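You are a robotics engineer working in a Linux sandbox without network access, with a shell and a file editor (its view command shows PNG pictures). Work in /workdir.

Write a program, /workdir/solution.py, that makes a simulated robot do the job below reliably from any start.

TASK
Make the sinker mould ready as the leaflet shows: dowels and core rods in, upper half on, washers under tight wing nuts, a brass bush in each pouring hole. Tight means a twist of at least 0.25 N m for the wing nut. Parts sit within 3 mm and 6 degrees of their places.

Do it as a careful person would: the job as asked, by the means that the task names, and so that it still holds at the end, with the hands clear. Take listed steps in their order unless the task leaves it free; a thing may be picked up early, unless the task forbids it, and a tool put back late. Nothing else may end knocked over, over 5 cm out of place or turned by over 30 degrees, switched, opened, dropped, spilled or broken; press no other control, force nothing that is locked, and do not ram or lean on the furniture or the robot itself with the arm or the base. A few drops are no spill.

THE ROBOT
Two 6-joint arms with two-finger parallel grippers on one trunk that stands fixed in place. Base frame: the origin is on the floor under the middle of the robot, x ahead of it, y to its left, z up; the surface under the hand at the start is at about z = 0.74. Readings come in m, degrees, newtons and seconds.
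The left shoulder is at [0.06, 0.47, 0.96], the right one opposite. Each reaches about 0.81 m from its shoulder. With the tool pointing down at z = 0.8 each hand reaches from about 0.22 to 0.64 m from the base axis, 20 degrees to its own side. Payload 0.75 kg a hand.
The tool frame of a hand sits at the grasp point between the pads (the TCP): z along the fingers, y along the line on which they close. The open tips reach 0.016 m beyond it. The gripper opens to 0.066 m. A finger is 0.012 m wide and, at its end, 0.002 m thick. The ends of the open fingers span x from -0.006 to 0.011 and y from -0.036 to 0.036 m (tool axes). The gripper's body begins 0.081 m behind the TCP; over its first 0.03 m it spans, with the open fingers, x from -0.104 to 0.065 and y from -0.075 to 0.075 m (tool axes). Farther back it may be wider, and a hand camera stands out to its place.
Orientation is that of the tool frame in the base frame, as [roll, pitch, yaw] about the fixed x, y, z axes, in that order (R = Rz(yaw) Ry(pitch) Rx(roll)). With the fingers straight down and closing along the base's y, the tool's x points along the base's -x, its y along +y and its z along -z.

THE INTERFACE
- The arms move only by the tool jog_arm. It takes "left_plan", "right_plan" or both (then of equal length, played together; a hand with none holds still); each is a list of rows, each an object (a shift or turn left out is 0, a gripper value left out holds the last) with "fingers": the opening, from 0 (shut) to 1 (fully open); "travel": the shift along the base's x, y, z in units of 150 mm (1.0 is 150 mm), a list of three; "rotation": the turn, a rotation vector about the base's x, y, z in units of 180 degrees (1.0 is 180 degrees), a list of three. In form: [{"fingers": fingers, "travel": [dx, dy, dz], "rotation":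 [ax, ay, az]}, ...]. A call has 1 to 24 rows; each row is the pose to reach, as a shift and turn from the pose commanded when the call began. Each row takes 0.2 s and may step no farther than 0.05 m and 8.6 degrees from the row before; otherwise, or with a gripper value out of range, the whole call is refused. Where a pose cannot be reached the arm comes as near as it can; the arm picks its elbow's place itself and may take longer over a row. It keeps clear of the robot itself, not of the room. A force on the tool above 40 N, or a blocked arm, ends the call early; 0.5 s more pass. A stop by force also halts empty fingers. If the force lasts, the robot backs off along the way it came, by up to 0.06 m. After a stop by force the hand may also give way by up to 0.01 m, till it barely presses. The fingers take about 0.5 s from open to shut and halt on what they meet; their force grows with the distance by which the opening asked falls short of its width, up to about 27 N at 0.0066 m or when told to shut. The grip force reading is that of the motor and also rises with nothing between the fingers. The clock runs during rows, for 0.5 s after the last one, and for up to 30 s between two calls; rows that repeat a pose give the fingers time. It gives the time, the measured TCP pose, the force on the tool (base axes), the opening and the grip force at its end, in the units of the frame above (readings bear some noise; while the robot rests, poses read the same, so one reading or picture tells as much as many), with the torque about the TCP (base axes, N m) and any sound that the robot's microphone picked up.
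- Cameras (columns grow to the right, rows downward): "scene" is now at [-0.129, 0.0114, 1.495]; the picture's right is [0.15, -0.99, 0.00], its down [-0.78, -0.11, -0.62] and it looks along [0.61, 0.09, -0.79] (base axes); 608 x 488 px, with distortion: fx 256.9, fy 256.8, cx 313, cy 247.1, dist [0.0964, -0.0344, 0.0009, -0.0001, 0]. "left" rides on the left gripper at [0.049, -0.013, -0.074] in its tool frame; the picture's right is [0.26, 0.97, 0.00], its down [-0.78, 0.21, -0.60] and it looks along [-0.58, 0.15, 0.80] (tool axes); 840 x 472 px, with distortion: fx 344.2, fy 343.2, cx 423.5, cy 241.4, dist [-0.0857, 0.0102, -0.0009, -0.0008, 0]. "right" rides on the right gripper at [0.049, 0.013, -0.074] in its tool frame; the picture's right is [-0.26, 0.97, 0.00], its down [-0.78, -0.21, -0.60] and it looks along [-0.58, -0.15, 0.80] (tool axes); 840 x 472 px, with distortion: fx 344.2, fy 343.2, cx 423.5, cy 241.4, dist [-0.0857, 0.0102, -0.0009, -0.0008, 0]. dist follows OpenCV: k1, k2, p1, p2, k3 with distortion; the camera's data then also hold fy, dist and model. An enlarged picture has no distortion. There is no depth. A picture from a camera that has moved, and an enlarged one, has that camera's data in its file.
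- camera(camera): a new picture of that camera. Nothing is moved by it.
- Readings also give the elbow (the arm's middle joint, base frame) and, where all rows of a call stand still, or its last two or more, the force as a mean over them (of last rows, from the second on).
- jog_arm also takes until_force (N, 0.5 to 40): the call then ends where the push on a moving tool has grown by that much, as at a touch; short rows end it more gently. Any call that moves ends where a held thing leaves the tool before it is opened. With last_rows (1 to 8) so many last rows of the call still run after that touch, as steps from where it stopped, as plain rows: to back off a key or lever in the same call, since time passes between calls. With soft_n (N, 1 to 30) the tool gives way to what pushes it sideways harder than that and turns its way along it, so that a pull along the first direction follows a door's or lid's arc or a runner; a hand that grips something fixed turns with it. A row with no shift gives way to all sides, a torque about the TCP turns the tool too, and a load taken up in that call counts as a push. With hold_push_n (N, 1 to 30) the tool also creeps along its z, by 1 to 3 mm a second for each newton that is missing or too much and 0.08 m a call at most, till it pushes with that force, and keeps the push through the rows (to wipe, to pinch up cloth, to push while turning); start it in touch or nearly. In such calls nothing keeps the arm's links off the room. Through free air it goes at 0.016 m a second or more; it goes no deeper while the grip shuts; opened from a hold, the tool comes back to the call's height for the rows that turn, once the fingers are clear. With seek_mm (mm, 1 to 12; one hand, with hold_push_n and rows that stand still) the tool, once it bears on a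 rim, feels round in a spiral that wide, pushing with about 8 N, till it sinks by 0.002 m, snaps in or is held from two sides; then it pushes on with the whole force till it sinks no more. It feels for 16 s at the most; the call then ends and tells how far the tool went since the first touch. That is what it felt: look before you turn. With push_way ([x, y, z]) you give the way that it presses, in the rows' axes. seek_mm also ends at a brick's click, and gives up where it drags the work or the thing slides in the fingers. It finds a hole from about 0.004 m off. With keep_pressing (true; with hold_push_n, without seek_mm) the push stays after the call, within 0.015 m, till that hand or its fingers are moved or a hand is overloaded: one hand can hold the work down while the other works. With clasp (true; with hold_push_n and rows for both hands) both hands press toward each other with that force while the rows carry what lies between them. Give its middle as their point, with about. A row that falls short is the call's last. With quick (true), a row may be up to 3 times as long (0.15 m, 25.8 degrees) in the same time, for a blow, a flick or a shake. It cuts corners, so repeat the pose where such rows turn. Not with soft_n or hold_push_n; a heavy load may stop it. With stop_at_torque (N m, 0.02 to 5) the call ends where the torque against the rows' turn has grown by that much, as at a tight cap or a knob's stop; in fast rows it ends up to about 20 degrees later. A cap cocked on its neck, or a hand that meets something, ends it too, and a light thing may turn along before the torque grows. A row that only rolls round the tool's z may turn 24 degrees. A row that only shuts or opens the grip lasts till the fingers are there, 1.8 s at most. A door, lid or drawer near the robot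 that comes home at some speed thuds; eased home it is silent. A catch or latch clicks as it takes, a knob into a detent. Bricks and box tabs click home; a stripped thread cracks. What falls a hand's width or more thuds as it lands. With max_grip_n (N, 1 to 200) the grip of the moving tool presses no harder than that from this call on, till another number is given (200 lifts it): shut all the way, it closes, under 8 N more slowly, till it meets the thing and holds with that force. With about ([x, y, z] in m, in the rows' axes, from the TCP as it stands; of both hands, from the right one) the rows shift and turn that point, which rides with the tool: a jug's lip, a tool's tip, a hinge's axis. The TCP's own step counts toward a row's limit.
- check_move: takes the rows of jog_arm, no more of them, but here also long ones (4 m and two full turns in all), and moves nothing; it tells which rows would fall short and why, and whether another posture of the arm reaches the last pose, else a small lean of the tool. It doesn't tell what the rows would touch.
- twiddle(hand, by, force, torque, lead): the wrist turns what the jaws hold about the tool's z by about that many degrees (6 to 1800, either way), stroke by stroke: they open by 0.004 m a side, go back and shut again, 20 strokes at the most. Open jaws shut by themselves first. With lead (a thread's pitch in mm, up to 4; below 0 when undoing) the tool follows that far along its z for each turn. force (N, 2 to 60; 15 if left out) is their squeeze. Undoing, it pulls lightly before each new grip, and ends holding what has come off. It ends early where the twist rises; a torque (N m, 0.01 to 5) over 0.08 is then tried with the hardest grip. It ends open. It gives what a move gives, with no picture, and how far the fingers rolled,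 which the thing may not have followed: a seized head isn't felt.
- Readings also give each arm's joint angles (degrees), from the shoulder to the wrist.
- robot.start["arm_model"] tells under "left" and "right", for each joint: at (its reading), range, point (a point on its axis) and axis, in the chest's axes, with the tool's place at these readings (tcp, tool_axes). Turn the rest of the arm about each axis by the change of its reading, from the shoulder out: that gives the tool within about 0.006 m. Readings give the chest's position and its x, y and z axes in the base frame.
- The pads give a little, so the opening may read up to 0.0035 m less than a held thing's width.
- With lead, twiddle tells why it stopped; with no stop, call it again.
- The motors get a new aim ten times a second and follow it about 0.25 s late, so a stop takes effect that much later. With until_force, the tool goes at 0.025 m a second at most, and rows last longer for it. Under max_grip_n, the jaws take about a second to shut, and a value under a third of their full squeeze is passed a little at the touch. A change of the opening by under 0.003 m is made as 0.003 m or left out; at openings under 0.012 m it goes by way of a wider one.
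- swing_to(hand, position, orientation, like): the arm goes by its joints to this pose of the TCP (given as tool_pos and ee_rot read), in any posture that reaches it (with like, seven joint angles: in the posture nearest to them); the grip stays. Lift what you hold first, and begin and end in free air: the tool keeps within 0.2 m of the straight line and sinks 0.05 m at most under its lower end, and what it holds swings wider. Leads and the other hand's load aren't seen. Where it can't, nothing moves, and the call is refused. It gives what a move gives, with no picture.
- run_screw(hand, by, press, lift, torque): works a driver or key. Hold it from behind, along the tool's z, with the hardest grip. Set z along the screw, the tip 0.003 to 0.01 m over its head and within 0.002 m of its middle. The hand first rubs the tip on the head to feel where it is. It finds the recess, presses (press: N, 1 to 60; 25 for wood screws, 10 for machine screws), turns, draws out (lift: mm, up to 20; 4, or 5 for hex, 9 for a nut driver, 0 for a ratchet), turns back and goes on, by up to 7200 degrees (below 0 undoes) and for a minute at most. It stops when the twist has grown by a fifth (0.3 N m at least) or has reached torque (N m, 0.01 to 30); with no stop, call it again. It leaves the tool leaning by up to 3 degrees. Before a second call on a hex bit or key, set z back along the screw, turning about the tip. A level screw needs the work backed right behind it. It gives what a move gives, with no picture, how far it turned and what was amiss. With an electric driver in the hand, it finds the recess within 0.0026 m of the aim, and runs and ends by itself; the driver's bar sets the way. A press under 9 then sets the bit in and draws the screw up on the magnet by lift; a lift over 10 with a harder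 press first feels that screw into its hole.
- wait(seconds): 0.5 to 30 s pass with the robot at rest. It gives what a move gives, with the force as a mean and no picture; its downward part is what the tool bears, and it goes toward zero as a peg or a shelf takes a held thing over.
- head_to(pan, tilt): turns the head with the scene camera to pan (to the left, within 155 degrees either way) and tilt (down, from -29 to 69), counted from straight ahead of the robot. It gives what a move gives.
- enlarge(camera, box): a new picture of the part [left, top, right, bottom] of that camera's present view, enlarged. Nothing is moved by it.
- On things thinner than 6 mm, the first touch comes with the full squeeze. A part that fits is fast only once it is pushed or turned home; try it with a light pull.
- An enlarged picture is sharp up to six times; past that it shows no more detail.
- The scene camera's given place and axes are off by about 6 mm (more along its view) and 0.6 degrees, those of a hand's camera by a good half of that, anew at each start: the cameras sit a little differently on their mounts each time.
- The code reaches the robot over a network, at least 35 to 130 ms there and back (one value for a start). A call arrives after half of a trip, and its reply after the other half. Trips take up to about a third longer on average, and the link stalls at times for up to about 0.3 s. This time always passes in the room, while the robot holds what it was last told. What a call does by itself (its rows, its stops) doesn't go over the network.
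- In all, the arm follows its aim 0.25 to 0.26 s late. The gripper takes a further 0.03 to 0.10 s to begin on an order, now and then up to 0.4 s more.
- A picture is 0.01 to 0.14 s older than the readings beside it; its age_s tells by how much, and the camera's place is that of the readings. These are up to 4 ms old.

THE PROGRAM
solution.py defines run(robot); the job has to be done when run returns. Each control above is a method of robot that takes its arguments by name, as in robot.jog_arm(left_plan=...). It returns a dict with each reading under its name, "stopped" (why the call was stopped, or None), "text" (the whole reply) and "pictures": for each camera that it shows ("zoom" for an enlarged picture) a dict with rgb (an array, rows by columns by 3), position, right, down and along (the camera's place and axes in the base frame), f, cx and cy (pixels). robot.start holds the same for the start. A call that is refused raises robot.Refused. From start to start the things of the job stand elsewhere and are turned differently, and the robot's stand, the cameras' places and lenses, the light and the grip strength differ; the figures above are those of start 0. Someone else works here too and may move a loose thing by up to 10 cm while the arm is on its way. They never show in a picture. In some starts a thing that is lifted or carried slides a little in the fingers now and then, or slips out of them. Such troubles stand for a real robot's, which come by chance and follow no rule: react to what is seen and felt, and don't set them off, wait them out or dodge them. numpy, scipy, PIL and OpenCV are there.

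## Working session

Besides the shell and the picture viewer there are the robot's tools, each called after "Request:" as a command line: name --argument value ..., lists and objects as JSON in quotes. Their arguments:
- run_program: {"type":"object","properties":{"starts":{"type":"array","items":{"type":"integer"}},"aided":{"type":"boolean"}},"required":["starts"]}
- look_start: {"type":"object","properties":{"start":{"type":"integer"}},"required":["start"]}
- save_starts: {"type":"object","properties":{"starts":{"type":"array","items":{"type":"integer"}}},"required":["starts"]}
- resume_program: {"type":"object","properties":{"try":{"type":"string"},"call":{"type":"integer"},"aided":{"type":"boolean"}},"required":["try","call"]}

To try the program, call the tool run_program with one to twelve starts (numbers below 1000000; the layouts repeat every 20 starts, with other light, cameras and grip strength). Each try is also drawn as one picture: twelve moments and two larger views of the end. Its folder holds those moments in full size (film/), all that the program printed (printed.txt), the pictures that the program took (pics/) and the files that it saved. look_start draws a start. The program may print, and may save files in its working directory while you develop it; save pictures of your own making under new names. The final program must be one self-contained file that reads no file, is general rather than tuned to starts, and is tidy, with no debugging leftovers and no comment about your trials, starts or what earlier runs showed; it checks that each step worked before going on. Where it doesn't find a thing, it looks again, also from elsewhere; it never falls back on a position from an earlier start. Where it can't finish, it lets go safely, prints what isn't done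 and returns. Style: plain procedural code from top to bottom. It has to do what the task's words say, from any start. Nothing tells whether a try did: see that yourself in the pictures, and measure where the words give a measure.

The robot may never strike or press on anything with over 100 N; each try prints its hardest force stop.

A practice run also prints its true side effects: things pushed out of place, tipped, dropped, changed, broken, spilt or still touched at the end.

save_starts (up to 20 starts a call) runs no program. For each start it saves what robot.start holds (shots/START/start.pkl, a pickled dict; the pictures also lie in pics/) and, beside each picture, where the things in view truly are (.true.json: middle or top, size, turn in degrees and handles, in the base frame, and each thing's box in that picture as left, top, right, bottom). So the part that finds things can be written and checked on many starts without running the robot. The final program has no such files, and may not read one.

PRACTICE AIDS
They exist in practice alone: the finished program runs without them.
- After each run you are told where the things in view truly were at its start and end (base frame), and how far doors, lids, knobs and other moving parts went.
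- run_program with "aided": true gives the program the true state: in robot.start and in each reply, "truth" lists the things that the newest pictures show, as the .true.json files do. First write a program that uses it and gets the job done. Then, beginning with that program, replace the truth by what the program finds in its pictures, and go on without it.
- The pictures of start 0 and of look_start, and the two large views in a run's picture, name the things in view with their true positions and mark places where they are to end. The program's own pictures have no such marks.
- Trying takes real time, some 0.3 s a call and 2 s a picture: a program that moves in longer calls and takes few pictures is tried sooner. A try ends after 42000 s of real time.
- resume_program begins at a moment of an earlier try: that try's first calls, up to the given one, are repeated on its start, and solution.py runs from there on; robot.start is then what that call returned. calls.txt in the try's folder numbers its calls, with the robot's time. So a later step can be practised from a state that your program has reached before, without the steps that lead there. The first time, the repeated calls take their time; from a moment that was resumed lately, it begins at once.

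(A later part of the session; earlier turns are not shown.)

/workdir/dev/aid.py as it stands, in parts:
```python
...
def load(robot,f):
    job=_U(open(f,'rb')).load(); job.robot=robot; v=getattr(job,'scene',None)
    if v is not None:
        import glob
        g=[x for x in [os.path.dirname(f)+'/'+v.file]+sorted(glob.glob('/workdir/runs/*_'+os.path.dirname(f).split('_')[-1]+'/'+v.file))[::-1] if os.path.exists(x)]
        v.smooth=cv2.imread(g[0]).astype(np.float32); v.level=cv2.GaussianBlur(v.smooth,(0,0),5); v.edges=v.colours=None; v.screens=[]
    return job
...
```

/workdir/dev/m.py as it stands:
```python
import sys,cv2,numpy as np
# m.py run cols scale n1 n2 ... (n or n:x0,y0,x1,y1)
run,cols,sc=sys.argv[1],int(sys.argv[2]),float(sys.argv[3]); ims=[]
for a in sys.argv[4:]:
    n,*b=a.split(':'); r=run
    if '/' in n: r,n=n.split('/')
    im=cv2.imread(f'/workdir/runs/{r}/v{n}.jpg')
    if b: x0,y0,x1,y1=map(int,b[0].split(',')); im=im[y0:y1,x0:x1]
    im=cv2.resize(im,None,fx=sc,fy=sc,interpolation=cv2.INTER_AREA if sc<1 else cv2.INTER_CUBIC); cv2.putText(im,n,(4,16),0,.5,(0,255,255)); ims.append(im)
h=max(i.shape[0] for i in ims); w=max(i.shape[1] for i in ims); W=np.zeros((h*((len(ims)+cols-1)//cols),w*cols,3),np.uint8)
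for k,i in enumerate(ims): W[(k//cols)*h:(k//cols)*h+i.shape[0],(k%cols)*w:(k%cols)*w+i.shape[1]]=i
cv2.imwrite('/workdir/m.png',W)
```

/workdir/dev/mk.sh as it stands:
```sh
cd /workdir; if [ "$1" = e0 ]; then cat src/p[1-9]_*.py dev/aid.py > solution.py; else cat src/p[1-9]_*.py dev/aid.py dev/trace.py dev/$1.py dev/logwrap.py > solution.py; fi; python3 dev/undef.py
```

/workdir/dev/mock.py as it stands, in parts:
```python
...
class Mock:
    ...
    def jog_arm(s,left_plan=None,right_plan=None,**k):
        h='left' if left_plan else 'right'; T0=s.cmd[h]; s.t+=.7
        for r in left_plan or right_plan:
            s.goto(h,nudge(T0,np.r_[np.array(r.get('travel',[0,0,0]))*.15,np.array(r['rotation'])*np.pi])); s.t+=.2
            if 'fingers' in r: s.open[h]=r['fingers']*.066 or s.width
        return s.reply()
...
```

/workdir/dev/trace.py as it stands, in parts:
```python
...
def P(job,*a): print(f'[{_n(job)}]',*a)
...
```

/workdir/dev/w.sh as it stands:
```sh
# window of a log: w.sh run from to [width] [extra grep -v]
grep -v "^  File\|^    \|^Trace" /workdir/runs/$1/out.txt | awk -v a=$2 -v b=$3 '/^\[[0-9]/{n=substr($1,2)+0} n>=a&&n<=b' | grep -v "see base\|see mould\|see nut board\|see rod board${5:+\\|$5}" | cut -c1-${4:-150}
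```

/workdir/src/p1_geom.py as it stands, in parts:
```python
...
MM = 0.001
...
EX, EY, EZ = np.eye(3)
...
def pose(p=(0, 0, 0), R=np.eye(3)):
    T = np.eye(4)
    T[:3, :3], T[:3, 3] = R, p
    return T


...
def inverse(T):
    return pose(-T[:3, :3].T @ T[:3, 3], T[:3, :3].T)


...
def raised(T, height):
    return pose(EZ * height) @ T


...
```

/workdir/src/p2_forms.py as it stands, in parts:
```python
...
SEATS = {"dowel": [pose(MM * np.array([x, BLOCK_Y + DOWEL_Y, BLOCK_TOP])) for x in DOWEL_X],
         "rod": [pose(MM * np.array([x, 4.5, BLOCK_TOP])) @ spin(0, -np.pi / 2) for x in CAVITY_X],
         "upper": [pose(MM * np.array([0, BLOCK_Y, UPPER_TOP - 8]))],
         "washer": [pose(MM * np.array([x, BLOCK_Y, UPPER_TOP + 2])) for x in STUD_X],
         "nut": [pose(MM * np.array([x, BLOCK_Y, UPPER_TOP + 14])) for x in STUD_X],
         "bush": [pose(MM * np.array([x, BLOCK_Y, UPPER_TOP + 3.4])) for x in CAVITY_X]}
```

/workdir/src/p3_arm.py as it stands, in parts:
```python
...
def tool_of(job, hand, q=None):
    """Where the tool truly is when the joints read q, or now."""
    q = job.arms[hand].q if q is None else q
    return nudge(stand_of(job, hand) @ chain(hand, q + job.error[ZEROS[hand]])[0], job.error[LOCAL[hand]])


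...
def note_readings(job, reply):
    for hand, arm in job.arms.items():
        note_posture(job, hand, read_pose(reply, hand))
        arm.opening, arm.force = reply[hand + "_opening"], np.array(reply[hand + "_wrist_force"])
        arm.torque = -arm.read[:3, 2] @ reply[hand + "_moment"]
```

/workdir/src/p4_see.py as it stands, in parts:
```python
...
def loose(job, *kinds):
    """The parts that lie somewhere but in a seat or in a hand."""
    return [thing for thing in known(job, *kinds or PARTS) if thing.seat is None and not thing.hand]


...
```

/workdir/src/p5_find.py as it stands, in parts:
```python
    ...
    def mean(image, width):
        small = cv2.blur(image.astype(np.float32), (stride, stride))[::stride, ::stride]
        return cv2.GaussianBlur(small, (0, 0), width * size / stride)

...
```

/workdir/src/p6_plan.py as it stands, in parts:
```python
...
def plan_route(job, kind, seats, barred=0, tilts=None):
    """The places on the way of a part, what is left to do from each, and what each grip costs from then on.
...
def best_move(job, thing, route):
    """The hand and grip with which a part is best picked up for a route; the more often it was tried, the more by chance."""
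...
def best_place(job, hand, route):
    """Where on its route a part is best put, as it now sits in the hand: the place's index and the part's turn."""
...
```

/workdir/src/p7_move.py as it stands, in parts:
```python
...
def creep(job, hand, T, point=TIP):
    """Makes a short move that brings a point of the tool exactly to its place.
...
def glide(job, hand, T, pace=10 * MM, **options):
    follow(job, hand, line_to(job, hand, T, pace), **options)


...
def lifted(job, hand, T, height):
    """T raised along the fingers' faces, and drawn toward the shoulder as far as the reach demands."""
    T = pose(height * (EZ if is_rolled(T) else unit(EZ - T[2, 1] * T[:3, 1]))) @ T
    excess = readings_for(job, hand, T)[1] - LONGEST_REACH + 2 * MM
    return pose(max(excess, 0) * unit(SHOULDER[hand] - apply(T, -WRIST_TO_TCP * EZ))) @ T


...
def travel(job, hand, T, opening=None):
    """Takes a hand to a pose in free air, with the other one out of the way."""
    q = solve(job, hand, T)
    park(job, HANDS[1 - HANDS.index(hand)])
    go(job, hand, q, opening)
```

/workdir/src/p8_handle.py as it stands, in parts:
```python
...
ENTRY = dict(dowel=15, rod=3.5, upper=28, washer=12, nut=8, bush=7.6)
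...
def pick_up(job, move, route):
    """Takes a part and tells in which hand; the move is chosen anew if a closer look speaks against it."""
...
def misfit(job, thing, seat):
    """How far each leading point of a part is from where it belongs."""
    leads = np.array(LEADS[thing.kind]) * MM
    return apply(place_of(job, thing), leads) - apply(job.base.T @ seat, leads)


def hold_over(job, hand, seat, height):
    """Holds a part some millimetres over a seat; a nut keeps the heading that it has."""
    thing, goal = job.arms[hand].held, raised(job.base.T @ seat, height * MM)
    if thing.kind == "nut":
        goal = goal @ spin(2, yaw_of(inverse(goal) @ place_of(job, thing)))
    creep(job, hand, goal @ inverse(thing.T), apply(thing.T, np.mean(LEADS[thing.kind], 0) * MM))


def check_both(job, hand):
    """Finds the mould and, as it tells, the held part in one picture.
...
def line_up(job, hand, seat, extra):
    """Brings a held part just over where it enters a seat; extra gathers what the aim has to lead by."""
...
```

```bash
cd /workdir; grep "inspect nut" runs/034*/out.txt | awk '$NF>100 || $NF=="None"' | cut -c6-120; grep "NOT SEEN" runs/034_start1{01,06,10,11,13,15}/out.txt | cut -c14-120; bash dev/w.sh 034_start111 845 925 130 "misfit\|UNSEATED" | head -40
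```

```text
034_start111/out.txt:[41] inspect nut#13 True [371.5, -374.8, 746.7] [4.0, 2.1, 2.7] tilt 167
034_start111/out.txt:[872] inspect nut#13 True [365.8, -373.0, 748.6] [-1.1, 0.4, 1.2] tilt 149
034_start111/out.txt:[890] inspect nut#13 True [364.6, -372.6, 749.5] [-0.0, 0.1, 0.5] tilt 149
034_start111/out.txt:[908] inspect nut#13 True [364.5, -372.5, 749.9] [0.3, -0.0, 0.1] tilt 149
034_start114/out.txt:[739] !inspect nut#13 False [387.2, 42.4, 798.0] None 
034_start114/out.txt:[879] !inspect nut#13 False [388.2, 634.5, 751.2] None 
034_start114/out.txt:[960] !inspect nut#13 False [666.3, -218.6, 750.3] None 
t101/out.txt:[618]   see dowel  NOT SEEN [0.0, 0.0, 0.0, 0.0, 0.0, 0.0] err[-2.3, 2.1, 0.0] tilt 0/0
t101/out.txt:[623]   see rod  NOT SEEN [0.0, 0.0, 0.0, 0.0, 0.0, 0.0] err[-1.8, 3.1, 0.0] tilt 90/1
t106/out.txt:[261]   see rod  NOT SEEN [0.0, 0.0, 0.0, 0.0, 0.0, 0.0] err[8.2, 25.6, -0.1] tilt 91/0
t106/out.txt:[434]   see dowel  NOT SEEN [0.0, 0.0, 0.0, 0.0, 0.0, 0.0] err[-0.2, -2.4, 0.0] tilt 0/0
t110/out.txt:[650]   see dowel  NOT SEEN [0.0, 0.0, 0.0, 0.0, 0.0, 0.0] err[-5.6, -2.1, 0.0] tilt 0/0
t110/out.txt:[655]   see rod  NOT SEEN [0.0, 0.0, 0.0, 0.0, 0.0, 0.0] err[-5.3, -1.6, -0.0] tilt 90/1
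t111/out.txt:[248]   see base  NOT SEEN [0.0, 0.0, 0.0, 0.0, 0.0, 0.0] err[-5.5, -0.1, 0.0] tilt 0/0
t111/out.txt:[424]   see dowel  NOT SEEN [0.0, 0.0, 0.0, 0.0, 0.0, 0.0] err[-5.5, -0.5, -0.0] tilt 0/0
t111/out.txt:[429]   see rod  NOT SEEN [0.0, 0.0, 0.0, 0.0, 0.0, 0.0] err[-5.2, -0.3, -0.0] tilt 90/1
t111/out.txt:[570]   see upper  NOT SEEN [0.0, 0.0, 0.0, 0.0, 0.0, 0.0] err[13.4, 7.6, 0.3] tilt 0/0
t111/out.txt:[583]   see upper  NOT SEEN [0.0, 0.0, 0.0, 0.0, 0.0, 0.0] err[14.2, 0.2, 1.1] tilt 0/0
t111/out.txt:[597]   see upper  NOT SEEN [0.0, 0.0, 0.0, 0.0, 0.0, 0.0] err[13.4, 8.0, 0.6] tilt 0/0
t111/out.txt:[611]   see upper  NOT SEEN [0.0, 0.0, 0.0, 0.0, 0.0, 0.0] err[14.6, 1.3, 12.6] tilt 0/0
t111/out.txt:[856]   see nut  NOT SEEN [0.0, 0.0, 0.0, 0.0, 0.0, 0.0] tilt 165
t111/out.txt:[874]   see nut  NOT SEEN [0.0, 0.0, 0.0, 0.0, 0.0, 0.0] tilt 149
t111/out.txt:[892]   see nut  NOT SEEN [0.0, 0.0, 0.0, 0.0, 0.0, 0.0] tilt 149
t111/out.txt:[919]   see nut  NOT SEEN [0.0, 0.0, 0.0, 0.0, 0.0, 0.0] tilt 153
t111/out.txt:[1332]   see bush  NOT SEEN [0.0, 0.0, 0.0, 0.0, 0.0, 0.0] err[-21.4, -19.3, -7.1] tilt 69/110
t113/out.txt:[433]   see rod  NOT SEEN [0.0, 0.0, 0.0, 0.0, 0.0, 0.0] err[32.5, 41.9, 1.0] tilt 90/0
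t113/out.txt:[878]   see dowel  NOT SEEN [0.0, 0.0, 0.0, 0.0, 0.0, 0.0] err[-6.1, -2.5, 0.0] tilt 0/0
t113/out.txt:[883]   see rod  NOT SEEN [0.0, 0.0, 0.0, 0.0, 0.0, 0.0] err[-5.9, -3.1, -0.0] tilt 90/1
t115/out.txt:[393]   see dowel  NOT SEEN [0.0, 0.0, 0.0, 0.0, 0.0, 0.0] err[2.7, 3.7, 0.0] tilt 0/0
[851] TIGHTEN True [0.44, 0.54, 0.47, 0.6, 0.54, 0.14]
[852]   jaws 58.0 -> 57.7 N 0.1
[854]   on stud 1.5 yaw -149 (-154) tilt 0
[854] SEATED nut#14 [0.1, -0.2, 1.5] 0.1
[856]   see nut  NOT SEEN [0.0, 0.0, 0.0, 0.0, 0.0, 0.0] tilt 165
!! the nut is not where it was
[856] CLEAR
[870] SURVEY doubts []
[872] inspect nut#13 True [365.8, -373.0, 748.6] [-1.1, 0.4, 1.2] tilt 149
[874]   see nut  NOT SEEN [0.0, 0.0, 0.0, 0.0, 0.0, 0.0] tilt 149
!! the nut is not where it was
[874] CLEAR
[888] SURVEY doubts []
[890] inspect nut#13 True [364.6, -372.6, 749.5] [-0.0, 0.1, 0.5] tilt 149
[892]   see nut  NOT SEEN [0.0, 0.0, 0.0, 0.0, 0.0, 0.0] tilt 149
!! the nut is not where it was
[892] CLEAR
[906] SURVEY doubts []
[908] inspect nut#13 True [364.5, -372.5, 749.9] [0.3, -0.0, 0.1] tilt 149
[910]   see nut  0.54 w34 [5.5, -0.8, 0.2, -0.6, -4.5, -2.7] tilt 153
[918]   jaws 66.0 -> 66.1 N 0.0
[919]   see nut  NOT SEEN [0.0, 0.0, 0.0, 0.0, 0.0, 0.0] tilt 153
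[921] inspect nut#13 True [350.3, -373.3, 750.2] [-4.2, -6.9, -2.2] tilt 90
[921] PICK nut#13 [346.1, -380.2, 747.9] up [-0.05, 1.0, -0.0] right grip 18 cost 32.4/0.7
[923]   see nut  0.77 w161 [0.2, 0.3, 1.2, 2.9, 0.1, 0.0] tilt 89
[925]   see nut  0.72 w147 [0.0, -0.0, -0.0, 3.0, -0.3, 0.8] tilt 88
```

```bash
cd /workdir; python3 dev/m.py 034_start111 3 0.55 41 856 872 910 921 923 248 543 570; bash dev/w.sh 034_start111 236 262 130 "misfit\|UNSEATED" | head;  bash dev/w.sh 034_start111 500 625 150 "UNSEATED" | grep -v misfit | head -50
```

```text
[236]   see rod  0.82 w108 [0.0, 0.5, -0.5, 1.1, -0.7, 0.1] err[-4.4, -0.3, 0.7] tilt 89/0
[238]   see rod  0.81 w93 [-0.3, 0.1, -0.3, 0.4, 0.1, -0.0] err[-4.6, -0.3, 0.5] tilt 90/0
[239]   jaws 22.2 -> 21.7 N 0.1
[244]   jaws 0.0 -> 11.9 N 22.1
[246]   see rod held 0.81 w83 [0.3, -0.2, -0.1, 2.3, -0.8, 0.3] err[-5.3, -0.3, -0.2] tilt 89/0
[246] INSERT [-68.0, 4.5, 32.0]
[248]   see rod held 0.79 w85 [0.0, 0.0, 0.0, 1.1, -0.2, 0.3] err[-3.4, 1.7, -5.0] tilt 90/2
!! the mould is not where it was
[248] CLEAR
[251]   see rod held 0.77 w87 [0.0, -0.0, -0.0, 0.2, -0.1, 0.1] err[-3.9, -1.0, -3.0] tilt 90/2
[504]   jaws 62.0 -> 61.8 N 0.1
[506]   see upper  0.79 w191 [0.7, 0.7, 12.3, 0.1, 0.0, -0.1] err[-5.5, -0.5, 0.3] tilt 0/0
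[509]   see upper  0.85 w86 [0.3, 0.3, -0.1, -0.2, -0.0, 0.1] err[-5.2, -0.1, 0.2] tilt 0/0
[518]   jaws 66.0 -> 65.5 N 0.1
[519]   see upper  0.85 w224 [0.1, 0.1, -0.8, 0.4, -0.1, 0.0] err[-5.1, -0.0, -0.5] tilt 0/0
[521]   see upper  0.85 w83 [0.2, 0.2, 0.1, 0.0, 0.0, 0.0] err[-5.0, 0.1, -0.4] tilt 0/0
[530]   jaws 66.0 -> 66.1 N 0.0
[531]   see upper  0.85 w218 [-0.1, -0.1, -0.1, 0.0, -0.1, -0.0] err[-5.1, -0.1, -0.5] tilt 0/0
[533]   see upper  0.85 w82 [0.1, 0.1, 0.0, 0.0, 0.0, 0.0] err[-5.0, 0.0, -0.4] tilt 0/0
[542]   jaws 66.0 -> 65.5 N 0.0
[543]   see upper  0.85 w224 [-0.1, -0.1, -0.2, -0.0, -0.0, -0.0] err[-5.1, -0.0, -0.6] tilt 0/0
!! the upper does not sit right
[543] CLEAR
[557]   see upper  0.84 w307 [0.1, 0.1, 0.6, -0.2, -0.2, 0.1] err[-5.0, 0.1, 0.1] tilt 0/0
[557] SURVEY doubts []
[560]   see upper  0.83 w140 [0.1, -0.0, -0.1, -0.1, 0.1, -0.1] err[-5.1, 0.1, 0.3] tilt 0/0
[569]   jaws 66.0 -> 65.5 N 0.1
[570]   see upper  NOT SEEN [0.0, 0.0, 0.0, 0.0, 0.0, 0.0] err[13.4, 7.6, 0.3] tilt 0/0
[572]   see upper  0.79 w140 [-19.5, -8.1, 1.3, -0.7, -0.5, -0.3] err[-6.1, -0.5, 1.6] tilt 1/0
[572] inspect upper#10 True [374.4, -2.4, 792.3] [-19.5, -8.1, 1.4] err[-6.1, -0.5, 1.6] tilt 1/0
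[574]   see upper  0.82 w104 [0.3, 0.7, -0.5, 1.1, 0.5, 0.5] err[-5.8, 0.2, 1.1] tilt 0/0
[582]   jaws 66.0 -> 66.1 N 0.1
[583]   see upper  NOT SEEN [0.0, 0.0, 0.0, 0.0, 0.0, 0.0] err[14.2, 0.2, 1.1] tilt 0/0
[585]   see upper  0.84 w138 [-20.4, -0.5, -0.2, -0.6, 0.0, -0.3] err[-6.2, -0.3, 0.9] tilt 0/0
[585] inspect upper#10 True [375.2, -9.8, 793.1] [-20.3, -0.5, -0.2] err[-6.2, -0.3, 0.9] tilt 0/0
[587]   see upper  0.83 w101 [0.1, 0.6, -0.3, 0.6, 0.1, 0.3] err[-6.1, 0.3, 0.6] tilt 0/0
[596]   jaws 66.0 -> 66.1 N 0.0
[597]   see upper  NOT SEEN [0.0, 0.0, 0.0, 0.0, 0.0, 0.0] err[13.4, 8.0, 0.6] tilt 0/0
[599]   see upper  0.84 w146 [-18.9, -8.1, 0.0, -0.4, -0.2, -0.2] err[-5.5, -0.2, 0.6] tilt 0/0
[599] inspect upper#10 True [373.4, -2.0, 792.6] [-18.9, -8.1, 0.0] err[-5.5, -0.2, 0.6] tilt 0/0
[601]   see upper  0.83 w100 [0.1, 0.5, -0.0, 0.4, 0.2, 0.2] err[-5.4, 0.3, 0.6] tilt 0/0
[610]   jaws 66.0 -> 66.1 N 0.0
[611]   see upper  NOT SEEN [0.0, 0.0, 0.0, 0.0, 0.0, 0.0] err[14.6, 1.3, 12.6] tilt 0/0
[613]   see upper  0.84 w137 [-20.0, -1.3, -11.8, -0.4, -0.2, -0.1] err[-5.4, -0.1, 0.9] tilt 0/0
[613] inspect upper#10 True [374.6, -9.7, 792.6] [-20.0, -1.4, -11.7] err[-5.4, -0.1, 0.9] tilt 0/0
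[613] SEATED upper#10 [0.2, -0.0, 0.9] 0.2
[613] PICK washer#12 [419.6, -235.2, 760.8] up [0.05, -0.04, 1.0] right grip 7 cost 0.8/0.4
[615]   see washer  0.82 w83 [-0.0, -0.2, 0.1, 0.2, -0.0, 0.0] err[-5.4, -0.4, -0.1] tilt 3/0
[617]   see washer  0.84 w83 [-0.0, 0.1, 0.1, 0.7, 1.1, 0.1] err[-5.4, -0.3, 0.0] tilt 2/0
[618]   jaws 31.8 -> 31.9 N 0.1
[623]   jaws 0.0 -> 19.7 N 22.5
[625]   see washer held 0.83 w58 [-0.2, 0.0, -0.2, -0.7, 1.1, -0.0] err[-5.7, 0.2, 0.2] tilt 1/0
[625] INSERT [106.0, 18.0, 50.0]
```

View /workdir/m.png

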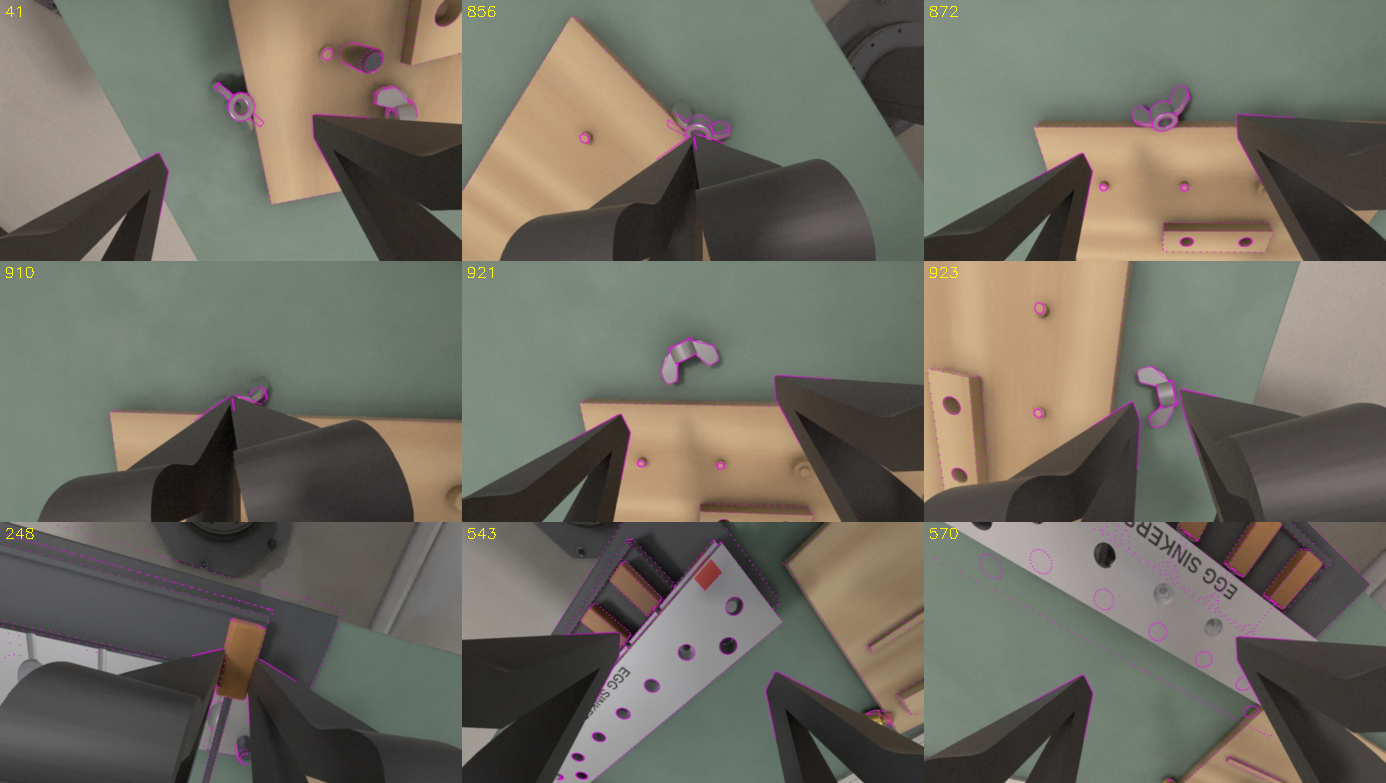

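```bash
cd /workdir; bash dev/w.sh 034_start111 440 506 130 "UNSEATED" | cut -c1-125 | tail -32; for s in 101 106 110 113 115; do echo $s; awk '/PICK upper/{f=1} f&&/misfit/{a[n++]=$0} f&&/SEATED upper/{for(i=n-7;i<n;i++)print a[i]; exit}' runs/034_start$s/out.txt | cut -c1-100 | uniq; done
```

```text
[453]   see upper held 0.83 w111 [0.0, -0.0, -0.0, -0.2, 0.0, -0.0] err[-5.4, 0.6, 0.2] tilt 0/0
[454]   misfit [[0.8, 1.6, 33.9], [0.8, 1.7, 32.4]] F [-11.5 -16.3  -4.7]
[457]   misfit [[0.5, -0.0, 31.4], [0.3, -0.0, 30.2]] F [ 6.4  9.9 -3.8]
[460]   misfit [[0.6, 0.6, 32.2], [0.5, 0.6, 30.7]] F [ 6.4  9.6 -3.1]
[463]   misfit [[0.5, 0.4, 32.8], [-0.0, 0.5, 32.0]] F [ 7.2  9.9 -4. ]
[466]   misfit [[-0.0, -0.1, 28.5], [-0.8, -0.1, 27.3]] F [ 5.6 10.4 -4.4]
[469]   misfit [[0.9, 0.3, 32.8], [-0.0, 0.3, 32.0]] F [ 5.6  9.3 -3. ]
[472]   misfit [[0.2, -0.8, 29.8], [-0.7, -0.7, 29.0]] F [ 7.6  9.5 -3.2]
[475]   misfit [[-1.0, 1.0, 31.6], [-0.8, 1.0, 29.7]] F [ 4.8 10.3 -3.3]
[476]   misfit [[0.5, 0.8, 29.5], [-0.0, 0.8, 27.5]] F [ 5.2  8.  -3.9]
[477]   misfit [[1.0, 0.7, 28.2], [0.2, 0.7, 25.5]] F [ 3.4  5.8 -2.8]
[478]   see upper held 0.83 w111 [-0.0, -0.0, -0.0, -0.2, 0.0, 0.0] err[-5.9, -0.1, 0.3] tilt 1/1
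[479]   misfit [[1.7, 1.1, 28.7], [0.9, 1.1, 25.8]] F [ 3.4  5.8 -2.8]
[483]   see upper held 0.83 w111 [0.0, -0.0, -0.0, -0.2, 0.0, -0.0] err[-6.2, 0.1, 0.7] tilt 0/0
[484]   misfit [[1.5, 0.1, 32.5], [1.0, 0.1, 31.1]] F [ 6.4 10.2 -3.6]
[487]   misfit [[-0.4, -0.3, 30.6], [0.1, -0.3, 29.3]] F [ 6.6 10.3 -3.8]
[490]   misfit [[-0.3, 0.2, 31.9], [0.2, 0.2, 30.6]] F [ 6.9  9.1 -3.1]
[491]   misfit [[-0.0, 0.4, 28.1], [0.2, 0.4, 25.2]] F [ 7.1  9.8 -3.1]
[492]   misfit [[-0.9, -0.2, 25.2], [-0.4, -0.2, 24.7]] F [-10.8 -15.9  -5.4]
[493]   misfit [[0.2, 0.0, 21.3], [-0.2, 0.0, 19.2]] F [ 6.  10.4 -3.3]
[494]   see upper held 0.83 w112 [0.0, 0.0, 0.0, -0.2, 0.1, 0.0] err[-5.4, 0.1, 0.5] tilt 1/1
[495]   misfit [[1.0, 0.2, 21.4], [0.4, 0.2, 19.5]] F [ 6.  10.4 -3.3]
[495]   misfit [[1.0, 0.2, 21.4], [0.4, 0.2, 19.5]] F [ 6.  10.4 -3.3]
[496]   misfit [[0.2, 0.0, 18.0], [-0.2, 0.1, 14.9]] F [ 6.4 10.5 -4. ]
[497]   misfit [[0.1, -0.0, 14.4], [-0.4, -0.0, 13.6]] F [-11.1 -15.3  -3.6]
[498]   misfit [[0.3, 0.6, 12.7], [0.2, 0.6, 11.1]] F [0.5 0.8 6.2]
[499]   misfit [[0.4, 0.7, 12.9], [0.3, 0.7, 10.9]] F [ 3.1  6.9 14.6]
[500]   misfit [[0.4, 0.9, 12.9], [0.3, 1.0, 10.6]] F [-4.4 -6.9 15.7]
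[501]   misfit [[0.2, 1.9, 12.3], [0.9, 1.9, 9.2]] F [ 1.4 -0.4 17.6]
[504]   jaws 62.0 -> 61.8 N 0.1
[506]   see upper  0.79 w191 [0.7, 0.7, 12.3, 0.1, 0.0, -0.1] err[-5.5, -0.5, 0.3] tilt 0/0
[506]   misfit [[0.9, 0.6, 12.4], [0.4, 0.6, 12.2]] F 
101
[688]   misfit [[-0.3, -1.0, 8.5], [-0.8, -0.7, 10.8]] F [-13.2 -19.   -3.5]
[689]   misfit [[0.9, 0.9, 3.2], [0.5, 1.0, 6.5]] F [ 1.5  0.8 -0.9]
[690]   misfit [[0.6, 1.1, -0.9], [1.0, 0.9, 3.1]] F [ 7.9 10.8 -2. ]
[691]   misfit [[0.8, 1.3, -2.0], [1.2, 1.1, 3.2]] F [ 9.4 14.2  2.1]
[695]   misfit [[0.1, 0.5, 1.6], [0.5, 0.3, 0.9]] F 
106
[485]   misfit [[0.8, 0.2, 8.2], [0.2, 0.8, 11.3]] F [ 1.6  3.2 -1.3]
[486]   misfit [[0.4, 0.5, 2.6], [0.9, 0.1, 5.5]] F [-1.4 -2.4 -1.6]
[487]   misfit [[-0.0, 0.8, 0.3], [-0.5, 1.2, 3.1]] F [-2.1 -0.5  4.7]
[488]   misfit [[-0.3, 1.2, 0.3], [-0.0, 0.9, 3.1]] F [-2.8 -3.9  4.4]
[493]   misfit [[-0.6, 0.8, 0.8], [-0.5, 0.7, 0.4]] F 
110
[695]   misfit [[0.5, 0.7, 8.5], [0.1, 0.7, 10.8]] F [ -6.7 -13.   -2.6]
[696]   misfit [[0.2, 0.2, 3.1], [0.9, 0.2, 5.1]] F [ 2.3  3.2 -0.4]
[697]   misfit [[0.1, 0.3, -0.1], [0.8, 0.3, 1.9]] F [ 2.4  2.5 -0.3]
[698]   misfit [[0.5, 0.4, -0.9], [1.2, 0.3, 1.4]] F [1.9 2.3 7.5]
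[702]   misfit [[0.4, 0.1, 1.5], [0.6, 0.1, 0.6]] F 
113
[925]   misfit [[-0.1, -0.1, 10.4], [0.3, -0.1, 8.9]] F [-10.4 -14.3  -3.3]
[926]   misfit [[0.9, 0.7, 4.5], [0.8, 0.7, 2.8]] F [1.2 2.3 0.3]
[927]   misfit [[0.5, 0.0, 2.4], [0.6, 0.0, -0.7]] F [ 7.5 11.6  2.6]
[928]   misfit [[0.6, 1.1, 2.0], [1.1, 1.1, -0.7]] F [-10.6 -16.2   2.3]
[932]   misfit [[0.9, 0.4, 0.7], [0.3, 0.4, 1.7]] F 
115
[436]   misfit [[0.8, 0.6, 13.1], [0.9, 0.5, 15.5]] F [ -5.7 -12.7  -1.3]
[437]   misfit [[0.4, 0.5, 8.1], [0.5, 0.4, 10.1]] F [ 1.5  2.  -0.4]
[438]   misfit [[-0.3, -0.4, 2.2], [-0.2, -0.5, 3.5]] F [-0.7 -2.3 -1. ]
[439]   misfit [[0.2, 0.7, -0.2], [0.4, 0.7, 1.1]] F [ -7.2 -13.3  -0.9]
[443]   misfit [[0.4, 0.4, 1.2], [-0.2, 0.6, 0.7]] F 
```

```bash
cd /workdir; grep -l "seek_mm" dev/* src_bak*/* runs/*/solution.py 2>/dev/null | head; sed -n '495,503p' runs/034_start111/calls.txt | cut -c1-150; ls runs/034_start111/c*.pkl | tr '\n' ' ' | sed 's,runs/034_start111/,,g'; cat dev/e11.py; bash dev/w.sh 034_start113 215 336 110 UNSEATED | awk 'NR<14 || NR%3==0' | head -50
```

```text
495 725.8 s enlarge
496 726.8 s swing_to
497 727.7 s swing_to
498 728.5 s swing_to
499 729.4 s swing_to
500 730.2 s swing_to
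501 731.1 s swing_to
502 731.9 s swing_to
503 732.7 s jog_arm
c1.pkl c1063.pkl c1098.pkl c1101.pkl c1112.pkl c1143.pkl c1189.pkl c121.pkl c1243.pkl c1247.pkl c1251.pkl c1262.pkl c1321.pkl c1334.pkl c143.pkl c1478.pkl c1494.pkl c1505.pkl c1517.pkl c1521.pkl c1534.pkl c155.pkl c1560.pkl c1596.pkl c167.pkl c199.pkl c232.pkl c248.pkl c264.pkl c275.pkl c306.pkl c331.pkl c366.pkl c396.pkl c431.pkl c543.pkl c546.pkl c557.pkl c572.pkl c585.pkl c599.pkl c613.pkl c646.pkl c705.pkl c730.pkl c74.pkl c768.pkl c854.pkl c856.pkl c859.pkl c872.pkl c874.pkl c877.pkl c890.pkl c892.pkl c895.pkl c908.pkl c921.pkl c947.pkl c97.pkl c983.pkl def tn(job,hand):
    r=[e[2] for e in job.robot._log if 'left_tool_pos' in e[2]][-1]; arm=job.arms[hand]; T=tool_of(job,hand)
    seat=min(SEATS['nut'],key=lambda s:np.linalg.norm((job.base.T@s-T)[:3,3])); g=(job.base.T@seat)[:3,3]
    t=sorted([t for t in r.get('truth',[]) if t['name']=='wing nut'],key=lambda t:np.linalg.norm(t['centre']-g))[:1]
    b=[t['yaw'] for t in r.get('truth',[]) if 'base' in t['name']]
    P(job,'  q6 %.1f lag %.2f'%(arm.q[5]/DEG,(arm.aim[5]-arm.q[5])/DEG),'Mt %.2f'%(np.array(r[hand+'_moment'])@T[:3,2]),'o',r[hand+'_opening'],r[hand+'_finger_force'],[(x['centre'][2],x['yaw']) for x in t],b,r['stopped'] or '',r.get('sound',''))
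def run(robot):
    job=load(robot,'/workdir/runs/031_start55/c107.pkl'); hand='left'; arm=job.arms[hand]
    for lag in (1,1,1.5,1.5,1.5,2,2,2,2,2,2,2.5,2.5,2.5,2.5,2.5,2.5,3,3,3,3,3,3,4,4,4,4,4,4,5,5,5,5,5,6,6,6,6):
        swing(job,hand,np.r_[arm.aim[:5],arm.q[5]+lag*DEG]); tn(job,hand)
[215]   misfit [[-0.4, -0.0, 16.8]] F [ 7.2  9.8 -1.1]
[216]   misfit [[0.2, -0.2, 14.2]] F [6.9 9.8 1.1]
[217]   misfit [[0.8, 0.3, 10.8]] F [ 8.4 10.3 -0.4]
[217]   misfit [[0.8, 0.3, 10.8]] F [ 8.4 10.3 -0.4]
[217]   misfit [[0.8, 0.3, 10.8]] F [ 8.4 10.3 -0.4]
[218]   misfit [[0.6, 1.0, 7.4]] F [ -9.5 -14.9   2. ]
[219]   misfit [[0.9, 0.6, 0.8]] F [ 5.7  8.7 -0.3]
[220]   misfit [[1.3, 1.4, 0.5]] F [6.6 9.1 6.2]
[221]   jaws 19.7 -> 19.8 N 0.0
[223]   see dowel  0.74 w48 [0.4, 0.0, 1.6, -0.0, -0.2, -0.0] err[-4.7, -2.7, 1.6] tilt 0/0
[223] SEATED dowel#4 [-0.0, 0.4, 1.6] 0.2
[223] PICK rod#7 [449.5, 265.2, 758.9] up [-0.01, 1.0, 0.01] left grip 18 cost 0.4/0.1
[227]   see rod  0.83 w113 [0.1, -0.4, 0.2, 0.8, 0.1, -0.1] err[-3.5, -3.2, 1.1] tilt 90/0
[230]   jaws 22.2 -> 22.5 N 0.0
[237] INSERT [-68.0, 4.5, 32.0]
[244]   misfit [[0.3, 0.5, 5.9], [0.3, 0.7, 6.0]] F [ 4.3 -7.1 -0.1]
[253]   misfit [[-1.3, 0.2, 5.2], [-1.3, 0.1, 5.2]] F [ 4.1 -7.8  0.3]
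[260]   misfit [[-0.4, -0.5, 2.7], [-0.4, -0.6, 3.1]] F [ 4.1 -8.5  0.7]
[262]   misfit [[0.3, -0.7, 1.3], [0.3, -1.0, 2.2]] F [ 3.5 -7.6  9.1]
[267]   misfit [[0.4, -0.2, 3.3], [0.4, -0.3, 3.8]] F [ 5.2 -6.8 -0.3]
[269]   misfit [[0.6, -0.4, 1.2], [0.6, -0.7, 2.3]] F [ 5.3 -7.2  9.3]
[274]   misfit [[0.5, 0.8, 2.1], [0.6, 0.5, 2.4]] F [ 6.1 -8.5  0.6]
[276]   misfit [[0.6, -0.4, 1.5], [0.6, -0.8, 2.4]] F [ 3.9 -6.6  9.9]
[283]   misfit [[-0.0, -0.2, 5.7], [-0.0, -0.5, 6.0]] F [ 3.9 -7.   0.3]
[292]   misfit [[-0.0, -0.1, 5.2], [-0.0, -0.5, 5.5]] F [ 4.4 -7.  -0.7]
[295]   misfit [[-0.0, -0.3, 1.7], [-0.0, -0.6, 2.8]] F [ 2.8 -3.8 11. ]
[299]   misfit [[-0.1, 0.4, 5.6], [-0.1, 0.0, 4.8]] F [ 4.1 -5.9  0.1]
[302]   misfit [[0.9, -0.7, 1.5], [0.9, -0.5, 1.7]] F [-8.7 12.9  6.7]
[306]   misfit [[0.7, -0.2, 6.4], [0.6, 0.2, 5.5]] F [ 2.8 -5.7  1.2]
[311]   misfit [[0.1, -0.2, 1.5], [0.1, -0.4, 1.5]] F [ 4.3 -8.3  7.4]
[316]   see rod held 0.81 w92 [0.1, 0.1, 0.4, -0.2, 0.7, -0.1] err[-6.0, -2.9, 0.9] tilt 91/0
[320]   misfit [[-1.5, 0.7, 2.0], [-1.5, 0.6, 2.2]] F [ 4.7 -8.4 -1.2]
[322]   misfit [[-0.7, -0.3, 1.4], [-0.7, -0.8, 2.1]] F [ 3.1 -6.   9.4]
[329]   misfit [[0.2, 0.6, 5.9], [0.2, 0.4, 6.1]] F [ 1.8 -5.1  0.7]
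[334]   misfit [[0.8, -0.4, 1.8], [0.8, -0.9, 2.3]] F [ 4.4 -6.9  6.6]
!! the rod does not go in
```

```bash
cd /workdir; bash dev/w.sh 034_start110 1190 1345 120 UNSEATED | grep -v jaws | uniq | awk 'NR<22 || /see|!!|SEAT/' | head -44
```

```text
[1192]   see bush  0.83 w68 [0.3, 0.1, 0.2, -0.6, -0.6, 0.0] err[-4.5, -1.3, 0.6] tilt 1/0
[1192] SEATED bush#17 [0.1, -0.3, 0.2] 0.8
[1192] PICK bush#16 [469.8, 425.0, 751.3] up [0.02, 1.0, 0.01] left grip 27 cost 4.2/2.0
[1195]   see bush  0.82 w88 [-0.3, -0.2, 0.0, -0.7, -0.0, 0.3] err[-4.4, -1.2, 0.4] tilt 90/90
[1197]   see bush  0.81 w85 [-0.0, 0.1, -0.1, -0.5, -0.1, 0.0] err[-4.4, -1.1, 0.3] tilt 90/90
[1205]   see bush held 0.82 w69 [0.3, 0.0, -0.1, 0.1, 0.9, -0.1] err[-5.1, -0.8, -0.1] tilt 92/91
[1205] INSERT [34.0, 18.0, 51.4]
[1208]   see bush held 0.84 w69 [0.1, -0.1, -0.2, 0.1, 0.6, -0.1] err[-4.0, -2.7, 0.5] tilt 1/1
[1213]   see bush held 0.81 w69 [0.0, -0.0, -0.1, -0.1, -0.2, 0.2] err[-4.3, -1.5, 0.4] tilt 1/1
[1213]   misfit [[1.4, -0.3, 8.9]] F [ 6.  -4.6 -1.3]
[1216]   misfit [[-0.2, -0.4, 11.6]] F [ 5.4 -4.5 -0.5]
[1219]   misfit [[0.3, -0.2, 11.4]] F [ 5.3 -5.5 -0.3]
[1220]   misfit [[-0.4, 0.4, 7.8]] F [ 6.  -2.9  3.5]
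[1221]   misfit [[-0.4, 0.4, 7.7]] F [ 5.8 -0.7  6.7]
[1225]   see bush held 0.81 w69 [0.0, -0.0, -0.1, -0.0, -0.1, 0.0] err[-3.8, -1.7, 0.2] tilt 1/1
[1225]   misfit [[0.9, -0.5, 8.7]] F [ 6.  -3.9 -1.6]
[1228]   misfit [[-0.7, 0.5, 9.2]] F [ 5.6 -5.  -1.7]
[1231]   misfit [[0.2, -0.2, 11.3]] F [ 5.2 -4.6 -1.1]
[1232]   misfit [[1.1, -0.6, 8.9]] F [ 8.  -4.7  3.8]
[1233]   misfit [[1.2, -0.8, 8.8]] F [ 6.6 -3.4  5.6]
[1237]   see bush held 0.81 w69 [0.1, 0.0, -0.1, 0.0, 0.3, -0.0] err[-3.7, -1.8, 0.6] tilt 1/1
[1258]   see bush held 0.80 w69 [0.1, -0.0, -0.1, 0.1, 0.0, -0.1] err[-3.4, -2.3, 0.8] tilt 2/1
[1279]   see bush held 0.82 w70 [-0.0, -0.1, -0.1, -0.1, 0.0, 0.1] err[-4.1, -1.3, 0.7] tilt 1/2
[1291]   see bush held 0.79 w69 [-0.0, -0.1, 0.0, 0.1, -0.3, -0.1] err[-3.6, -1.2, 0.6] tilt 1/1
[1303]   see bush held 0.81 w69 [-0.0, 0.0, 0.0, -0.1, -0.1, 0.1] err[-3.8, -1.9, 0.3] tilt 1/1
[1315]   see bush held 0.81 w69 [0.0, 0.0, -0.0, -0.1, 0.2, 0.1] err[-4.2, -2.0, 0.7] tilt 2/1
!! the bush does not go in
[1329]   see bush held 0.82 w69 [0.0, 0.0, -0.0, 0.1, 0.3, -0.1] err[-3.7, -1.2, 0.4] tilt 1/2
[1333]   see bush held 0.80 w71 [0.0, -0.1, -0.1, -0.0, 0.2, 0.1] err[-3.4, -1.3, 0.9] tilt 90/88
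[1342]   see bush  0.80 w87 [-1.3, 3.6, 0.1, 0.1, -0.1, -0.2] err[-4.6, -1.2, -0.1] tilt 90/90
```

```bash
cd /workdir; ls runs/034_start115/c*.pkl | tr '\n' ' ' | sed 's,runs/034_start115/,,g'; grep -n "SURVEY\|PICK" runs/034_start115/out.txt | head -4 | cut -c1-100; sed -n '119,123p' runs/034_start115/calls.txt; sed -n '430,433p' runs/034_start111/calls.txt; grep "^\[43[01]\]" runs/034_start111/out.txt | tail -2 | cut -c1-100
cat > dev/e12.py <<'E'
def seek_try(job,hand,seat,force,width):
    th=job.arms[hand].held; t0=[e[2]['time'] for e in job.robot._log if 'time' in e[2]][-1]
    r=job.robot.jog_arm(**{hand+'_plan':[{}]*2},hold_push_n=force,seek_mm=width,push_way=[0,0,-1]); note_readings(job,r)
    P(job,'SEEK',force,width,round(r['time']-t0,1),'s',r['stopped'],[k+': '+str(r[k])[:150] for k in r if k not in job.robot.start and k not in('stopped','text','truth')]); misfit(job,th,seat)
    job.arms[hand].way=np.zeros(6); creep(job,hand,tool_of(job,hand)); check_both(job,hand); misfit(job,th,seat)
def run(robot):
    if robot.start['time']<400:
        job=load(robot,'/workdir/runs/034_start115/c120.pkl'); kind='bush'; seat=SEATS['dowel'][0]@pose(3.4*MM*EZ); entry=7.6; low=-2
        offs=[(1,0),(0,1),(-1.2,0),(0,-1.2),(2,0),(0,2),(-1.5,-1.5),(1.5,-1.5)]
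    else:
        job=load(robot,'/workdir/runs/034_start111/c431.pkl'); kind='upper'; seat=SEATS['upper'][0]; offs=[]
    route=plan_route(job,kind,[job.base.T@seat]); move=min((best_move(job,t,route) for t in loose(job,kind)),key=lambda m:m.cost)
    hand=pick_up(job,move,route); i,turned=best_place(job,hand,route); seat=seat@turned; th=move.thing; extra=np.zeros(3); entry=ENTRY[kind]
    travel(job, hand, lifted(job, hand, job.base.T @ seat @ inverse(th.T), (entry + 25) * MM)); check_both(job, hand)
    glide(job, hand, raised(job.base.T @ seat, (entry + 6) * MM) @ inverse(th.T), 6 * MM)
    if kind=='upper': offs=[(0,0),(1.2,0),(0,1.2),(-1.2,0),(0,-1.2),(0,0)]
    for k,o in enumerate(offs):
        aim=pose(np.r_[o,0]*MM)@seat; P(job,'OFFSET',o)
        line_up(job,hand,aim,extra); hold_over(job,hand,pose(extra)@aim,entry-1); misfit(job,th,seat)
        seek_try(job,hand,seat,(10,6)[k%2],(3,4)[k//2%2])
        if kind=='upper' and misfit(job,th,seat)[:,2].mean()>4*MM: seek_try(job,hand,seat,10,3)
        if kind=='upper' and misfit(job,th,seat)[:,2].mean()>4*MM: seek_try(job,hand,seat,10,3)
        h=misfit(job,th,seat)[:,2].mean()/MM
        for z in np.arange(h+4,entry+9,5): hold_over(job,hand,seat,z)
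E
bash dev/mk.sh e12
```

```text
c1.pkl c120.pkl c149.pkl c183.pkl c187.pkl c198.pkl c228.pkl c294.pkl c329.pkl c361.pkl c400.pkl c443.pkl c467.pkl c501.pkl c527.pkl c557.pkl c633.pkl c658.pkl c688.pkl c74.pkl c757.pkl c789.pkl c815.pkl c859.pkl c890.pkl c914.pkl c949.pkl c96.pkl 2:[18] SURVEY doubts []
32:[108] SURVEY doubts ['dowel#3', 'dowel#4', 'washer#11', 'washer#12', 'nut#13', 'nut#14']
41:[120] PICK dowel#3 [447.0, -198.7, 767.2] up [-0.01, 0.01, 1.0] right grip 37 cost 0.1/0.0
64:[149] PICK dowel#4 [362.5, -328.0, 767.7] up [0.05, 0.01, 1.0] right grip 40 cost 1.1/0.3
119 188.9 s jog_arm
120 188.9 s enlarge
121 198.4 s jog_arm
122 198.5 s enlarge
123 200.7 s jog_arm
430 668.6 s jog_arm
431 668.7 s enlarge
432 672.7 s jog_arm
433 672.8 s enlarge
[431] !UNSEATED upper#10 [313.2, 195.9, -19.6] 0.4
[431] PICK upper#10 [548.6, -325.9, 760.4] up [0.0, -0.01, 1.0] right grip 19 cost 0.5/0.1
```

Request:
resume_program --try "034_start115" --call 120 --aided true

```text
start 115: the program ran to its end; ended at 421 s after 172 calls; force stops 0; side effects: pour cup is still touched; picture: runs/035_start115/film.png
truly, at the start (base frame, m): sinker mould base middle [0.398, 0.07, 0.77], turned 95.0 degrees; core rod middle [0.365, 0.441, 0.758], turned -163.0 degrees; brass sprue bush middle [0.462, 0.439, 0.763], turned 139.0 degrees; core rod middle [0.477, 0.533, 0.751], turned -5.0 degrees; brass sprue bush middle [0.573, 0.482, 0.751], turned 88.0 degrees; core rod middle [0.389, 0.37, 0.758], turned -91.0 degrees; brass sprue bush middle [0.499, 0.369, 0.765], turned -91.0 degrees; core rod middle [0.388, 0.324, 0.758], turned -91.0 degrees; brass sprue bush middle [0.412, 0.416, 0.763], turned -3.0 degrees; core rod middle [0.388, 0.278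, 0.758], turned -91.0 degrees; brass sprue bush middle [0.411, 0.453, 0.763], turned -179.0 degrees; upper mould half middle [0.501, -0.225, 0.76], turned -87.0 degrees; steel dowel middle [0.348, -0.311, 0.767], turned -63.0 degrees; thick washer middle [0.367, -0.142, 0.761], turned -87.0 degrees; steel dowel middle [0.444, -0.19, 0.767], turned 66.0 degrees; thick washer middle [0.37, -0.202, 0.761], turned -87.0 degrees
truly, at the end (base frame, m): sinker mould base middle [0.315, 0.014, 0.77], turned 78.0 degrees; core rod middle [0.366, 0.441, 0.758], turned -163.0 degrees; brass sprue bush middle [0.462, 0.439, 0.763], turned 139.0 degrees; core rod middle [0.477, 0.533, 0.751], turned -5.0 degrees; brass sprue bush middle [0.573, 0.482, 0.751], turned 88.0 degrees; core rod middle [0.389, 0.37, 0.758], turned -91.0 degrees; brass sprue bush middle [0.264, -0.064, 0.788], turned -100.0 degrees; core rod middle [0.388, 0.324, 0.758], turned -91.0 degrees; brass sprue bush middle [0.412, 0.416, 0.763], turned -3.0 degrees; core rod middle [0.388, 0.278, 0.758], turned -91.0 degrees; brass sprue bush middle [0.411, 0.453, 0.763], turned -179.0 degrees; upper mould half middle [0.501, -0.235, 0.76], turned -83.0 degrees; steel dowel middle [0.354, -0.333, 0.767], turned -59.0 degrees; thick washer middle [0.361, -0.162, 0.761], turned -83.0 degrees; steel dowel middle [0.44, -0.205, 0.767], turned 70.0 degrees; thick washer middle [0.368, -0.221, 0.761], turned -83.0 degrees
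```

Request:
resume_program --try "034_start111" --call 431 --aided true

```text
start 111: the program ran to its end; ended at 905 s after 190 calls; force stops 0; side effects: mould top is still touched; picture: runs/036_start111/film.png
truly, at the start (base frame, m): sinker mould base middle [0.527, -0.035, 0.77], turned -88.0 degrees; core rod middle [0.408, 0.397, 0.758], turned -46.0 degrees; brass sprue bush middle [0.591, 0.378, 0.763], turned 5.0 degrees; core rod middle [0.445, 0.327, 0.758], turned -93.0 degrees; brass sprue bush middle [0.522, 0.438, 0.751], turned -14.0 degrees; core rod middle [0.444, 0.265, 0.758], turned -90.0 degrees; brass sprue bush middle [0.555, 0.265, 0.765], turned -90.0 degrees; core rod middle [0.444, 0.219, 0.758], turned -90.0 degrees; brass sprue bush middle [0.517, 0.209, 0.763], turned 95.0 degrees; core rod middle [0.353, 0.125, 0.751], turned 122.0 degrees; brass sprue bush middle [0.562, 0.126, 0.754], turned 158.0 degrees; upper mould half middle [0.555, -0.325, 0.76], turned -90.0 degrees; steel dowel middle [0.437, -0.358, 0.767], turned -168.0 degrees; thick washer middle [0.425, -0.235, 0.761], turned -90.0 degrees; steel dowel middle [0.497, -0.272, 0.767], turned -49.0 degrees; thick washer middle [0.425, -0.295, 0.761], turned -90.0 degrees
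truly, at the end (base frame, m): sinker mould base middle [0.342, -0.011, 0.77], turned -90.0 degrees; core rod middle [0.347, -0.045, 0.772], turned -90.0 degrees; brass sprue bush middle [0.591, 0.378, 0.763], turned 5.0 degrees; core rod middle [0.346, -0.079, 0.772], turned -90.0 degrees; brass sprue bush middle [0.522, 0.438, 0.751], turned -14.0 degrees; core rod middle [0.347, 0.057, 0.772], turned -90.0 degrees; brass sprue bush middle [0.555, 0.265, 0.765], turned -90.0 degrees; core rod middle [0.347, 0.023, 0.772], turned -90.0 degrees; brass sprue bush middle [0.517, 0.209, 0.763], turned 95.0 degrees; core rod middle [0.347, -0.011, 0.772], turned -90.0 degrees; brass sprue bush middle [0.562, 0.126, 0.754], turned 158.0 degrees; upper mould half middle [0.36, -0.009, 0.814], turned -91.0 degrees; steel dowel middle [0.375, -0.1, 0.772], turned -135.0 degrees; thick washer middle [0.425, -0.235, 0.761], turned -90.0 degrees; steel dowel middle [0.376, 0.078, 0.772], turned -136.0 degrees; thick washer middle [0.425, -0.295, 0.761], turned -90.0 degrees
```

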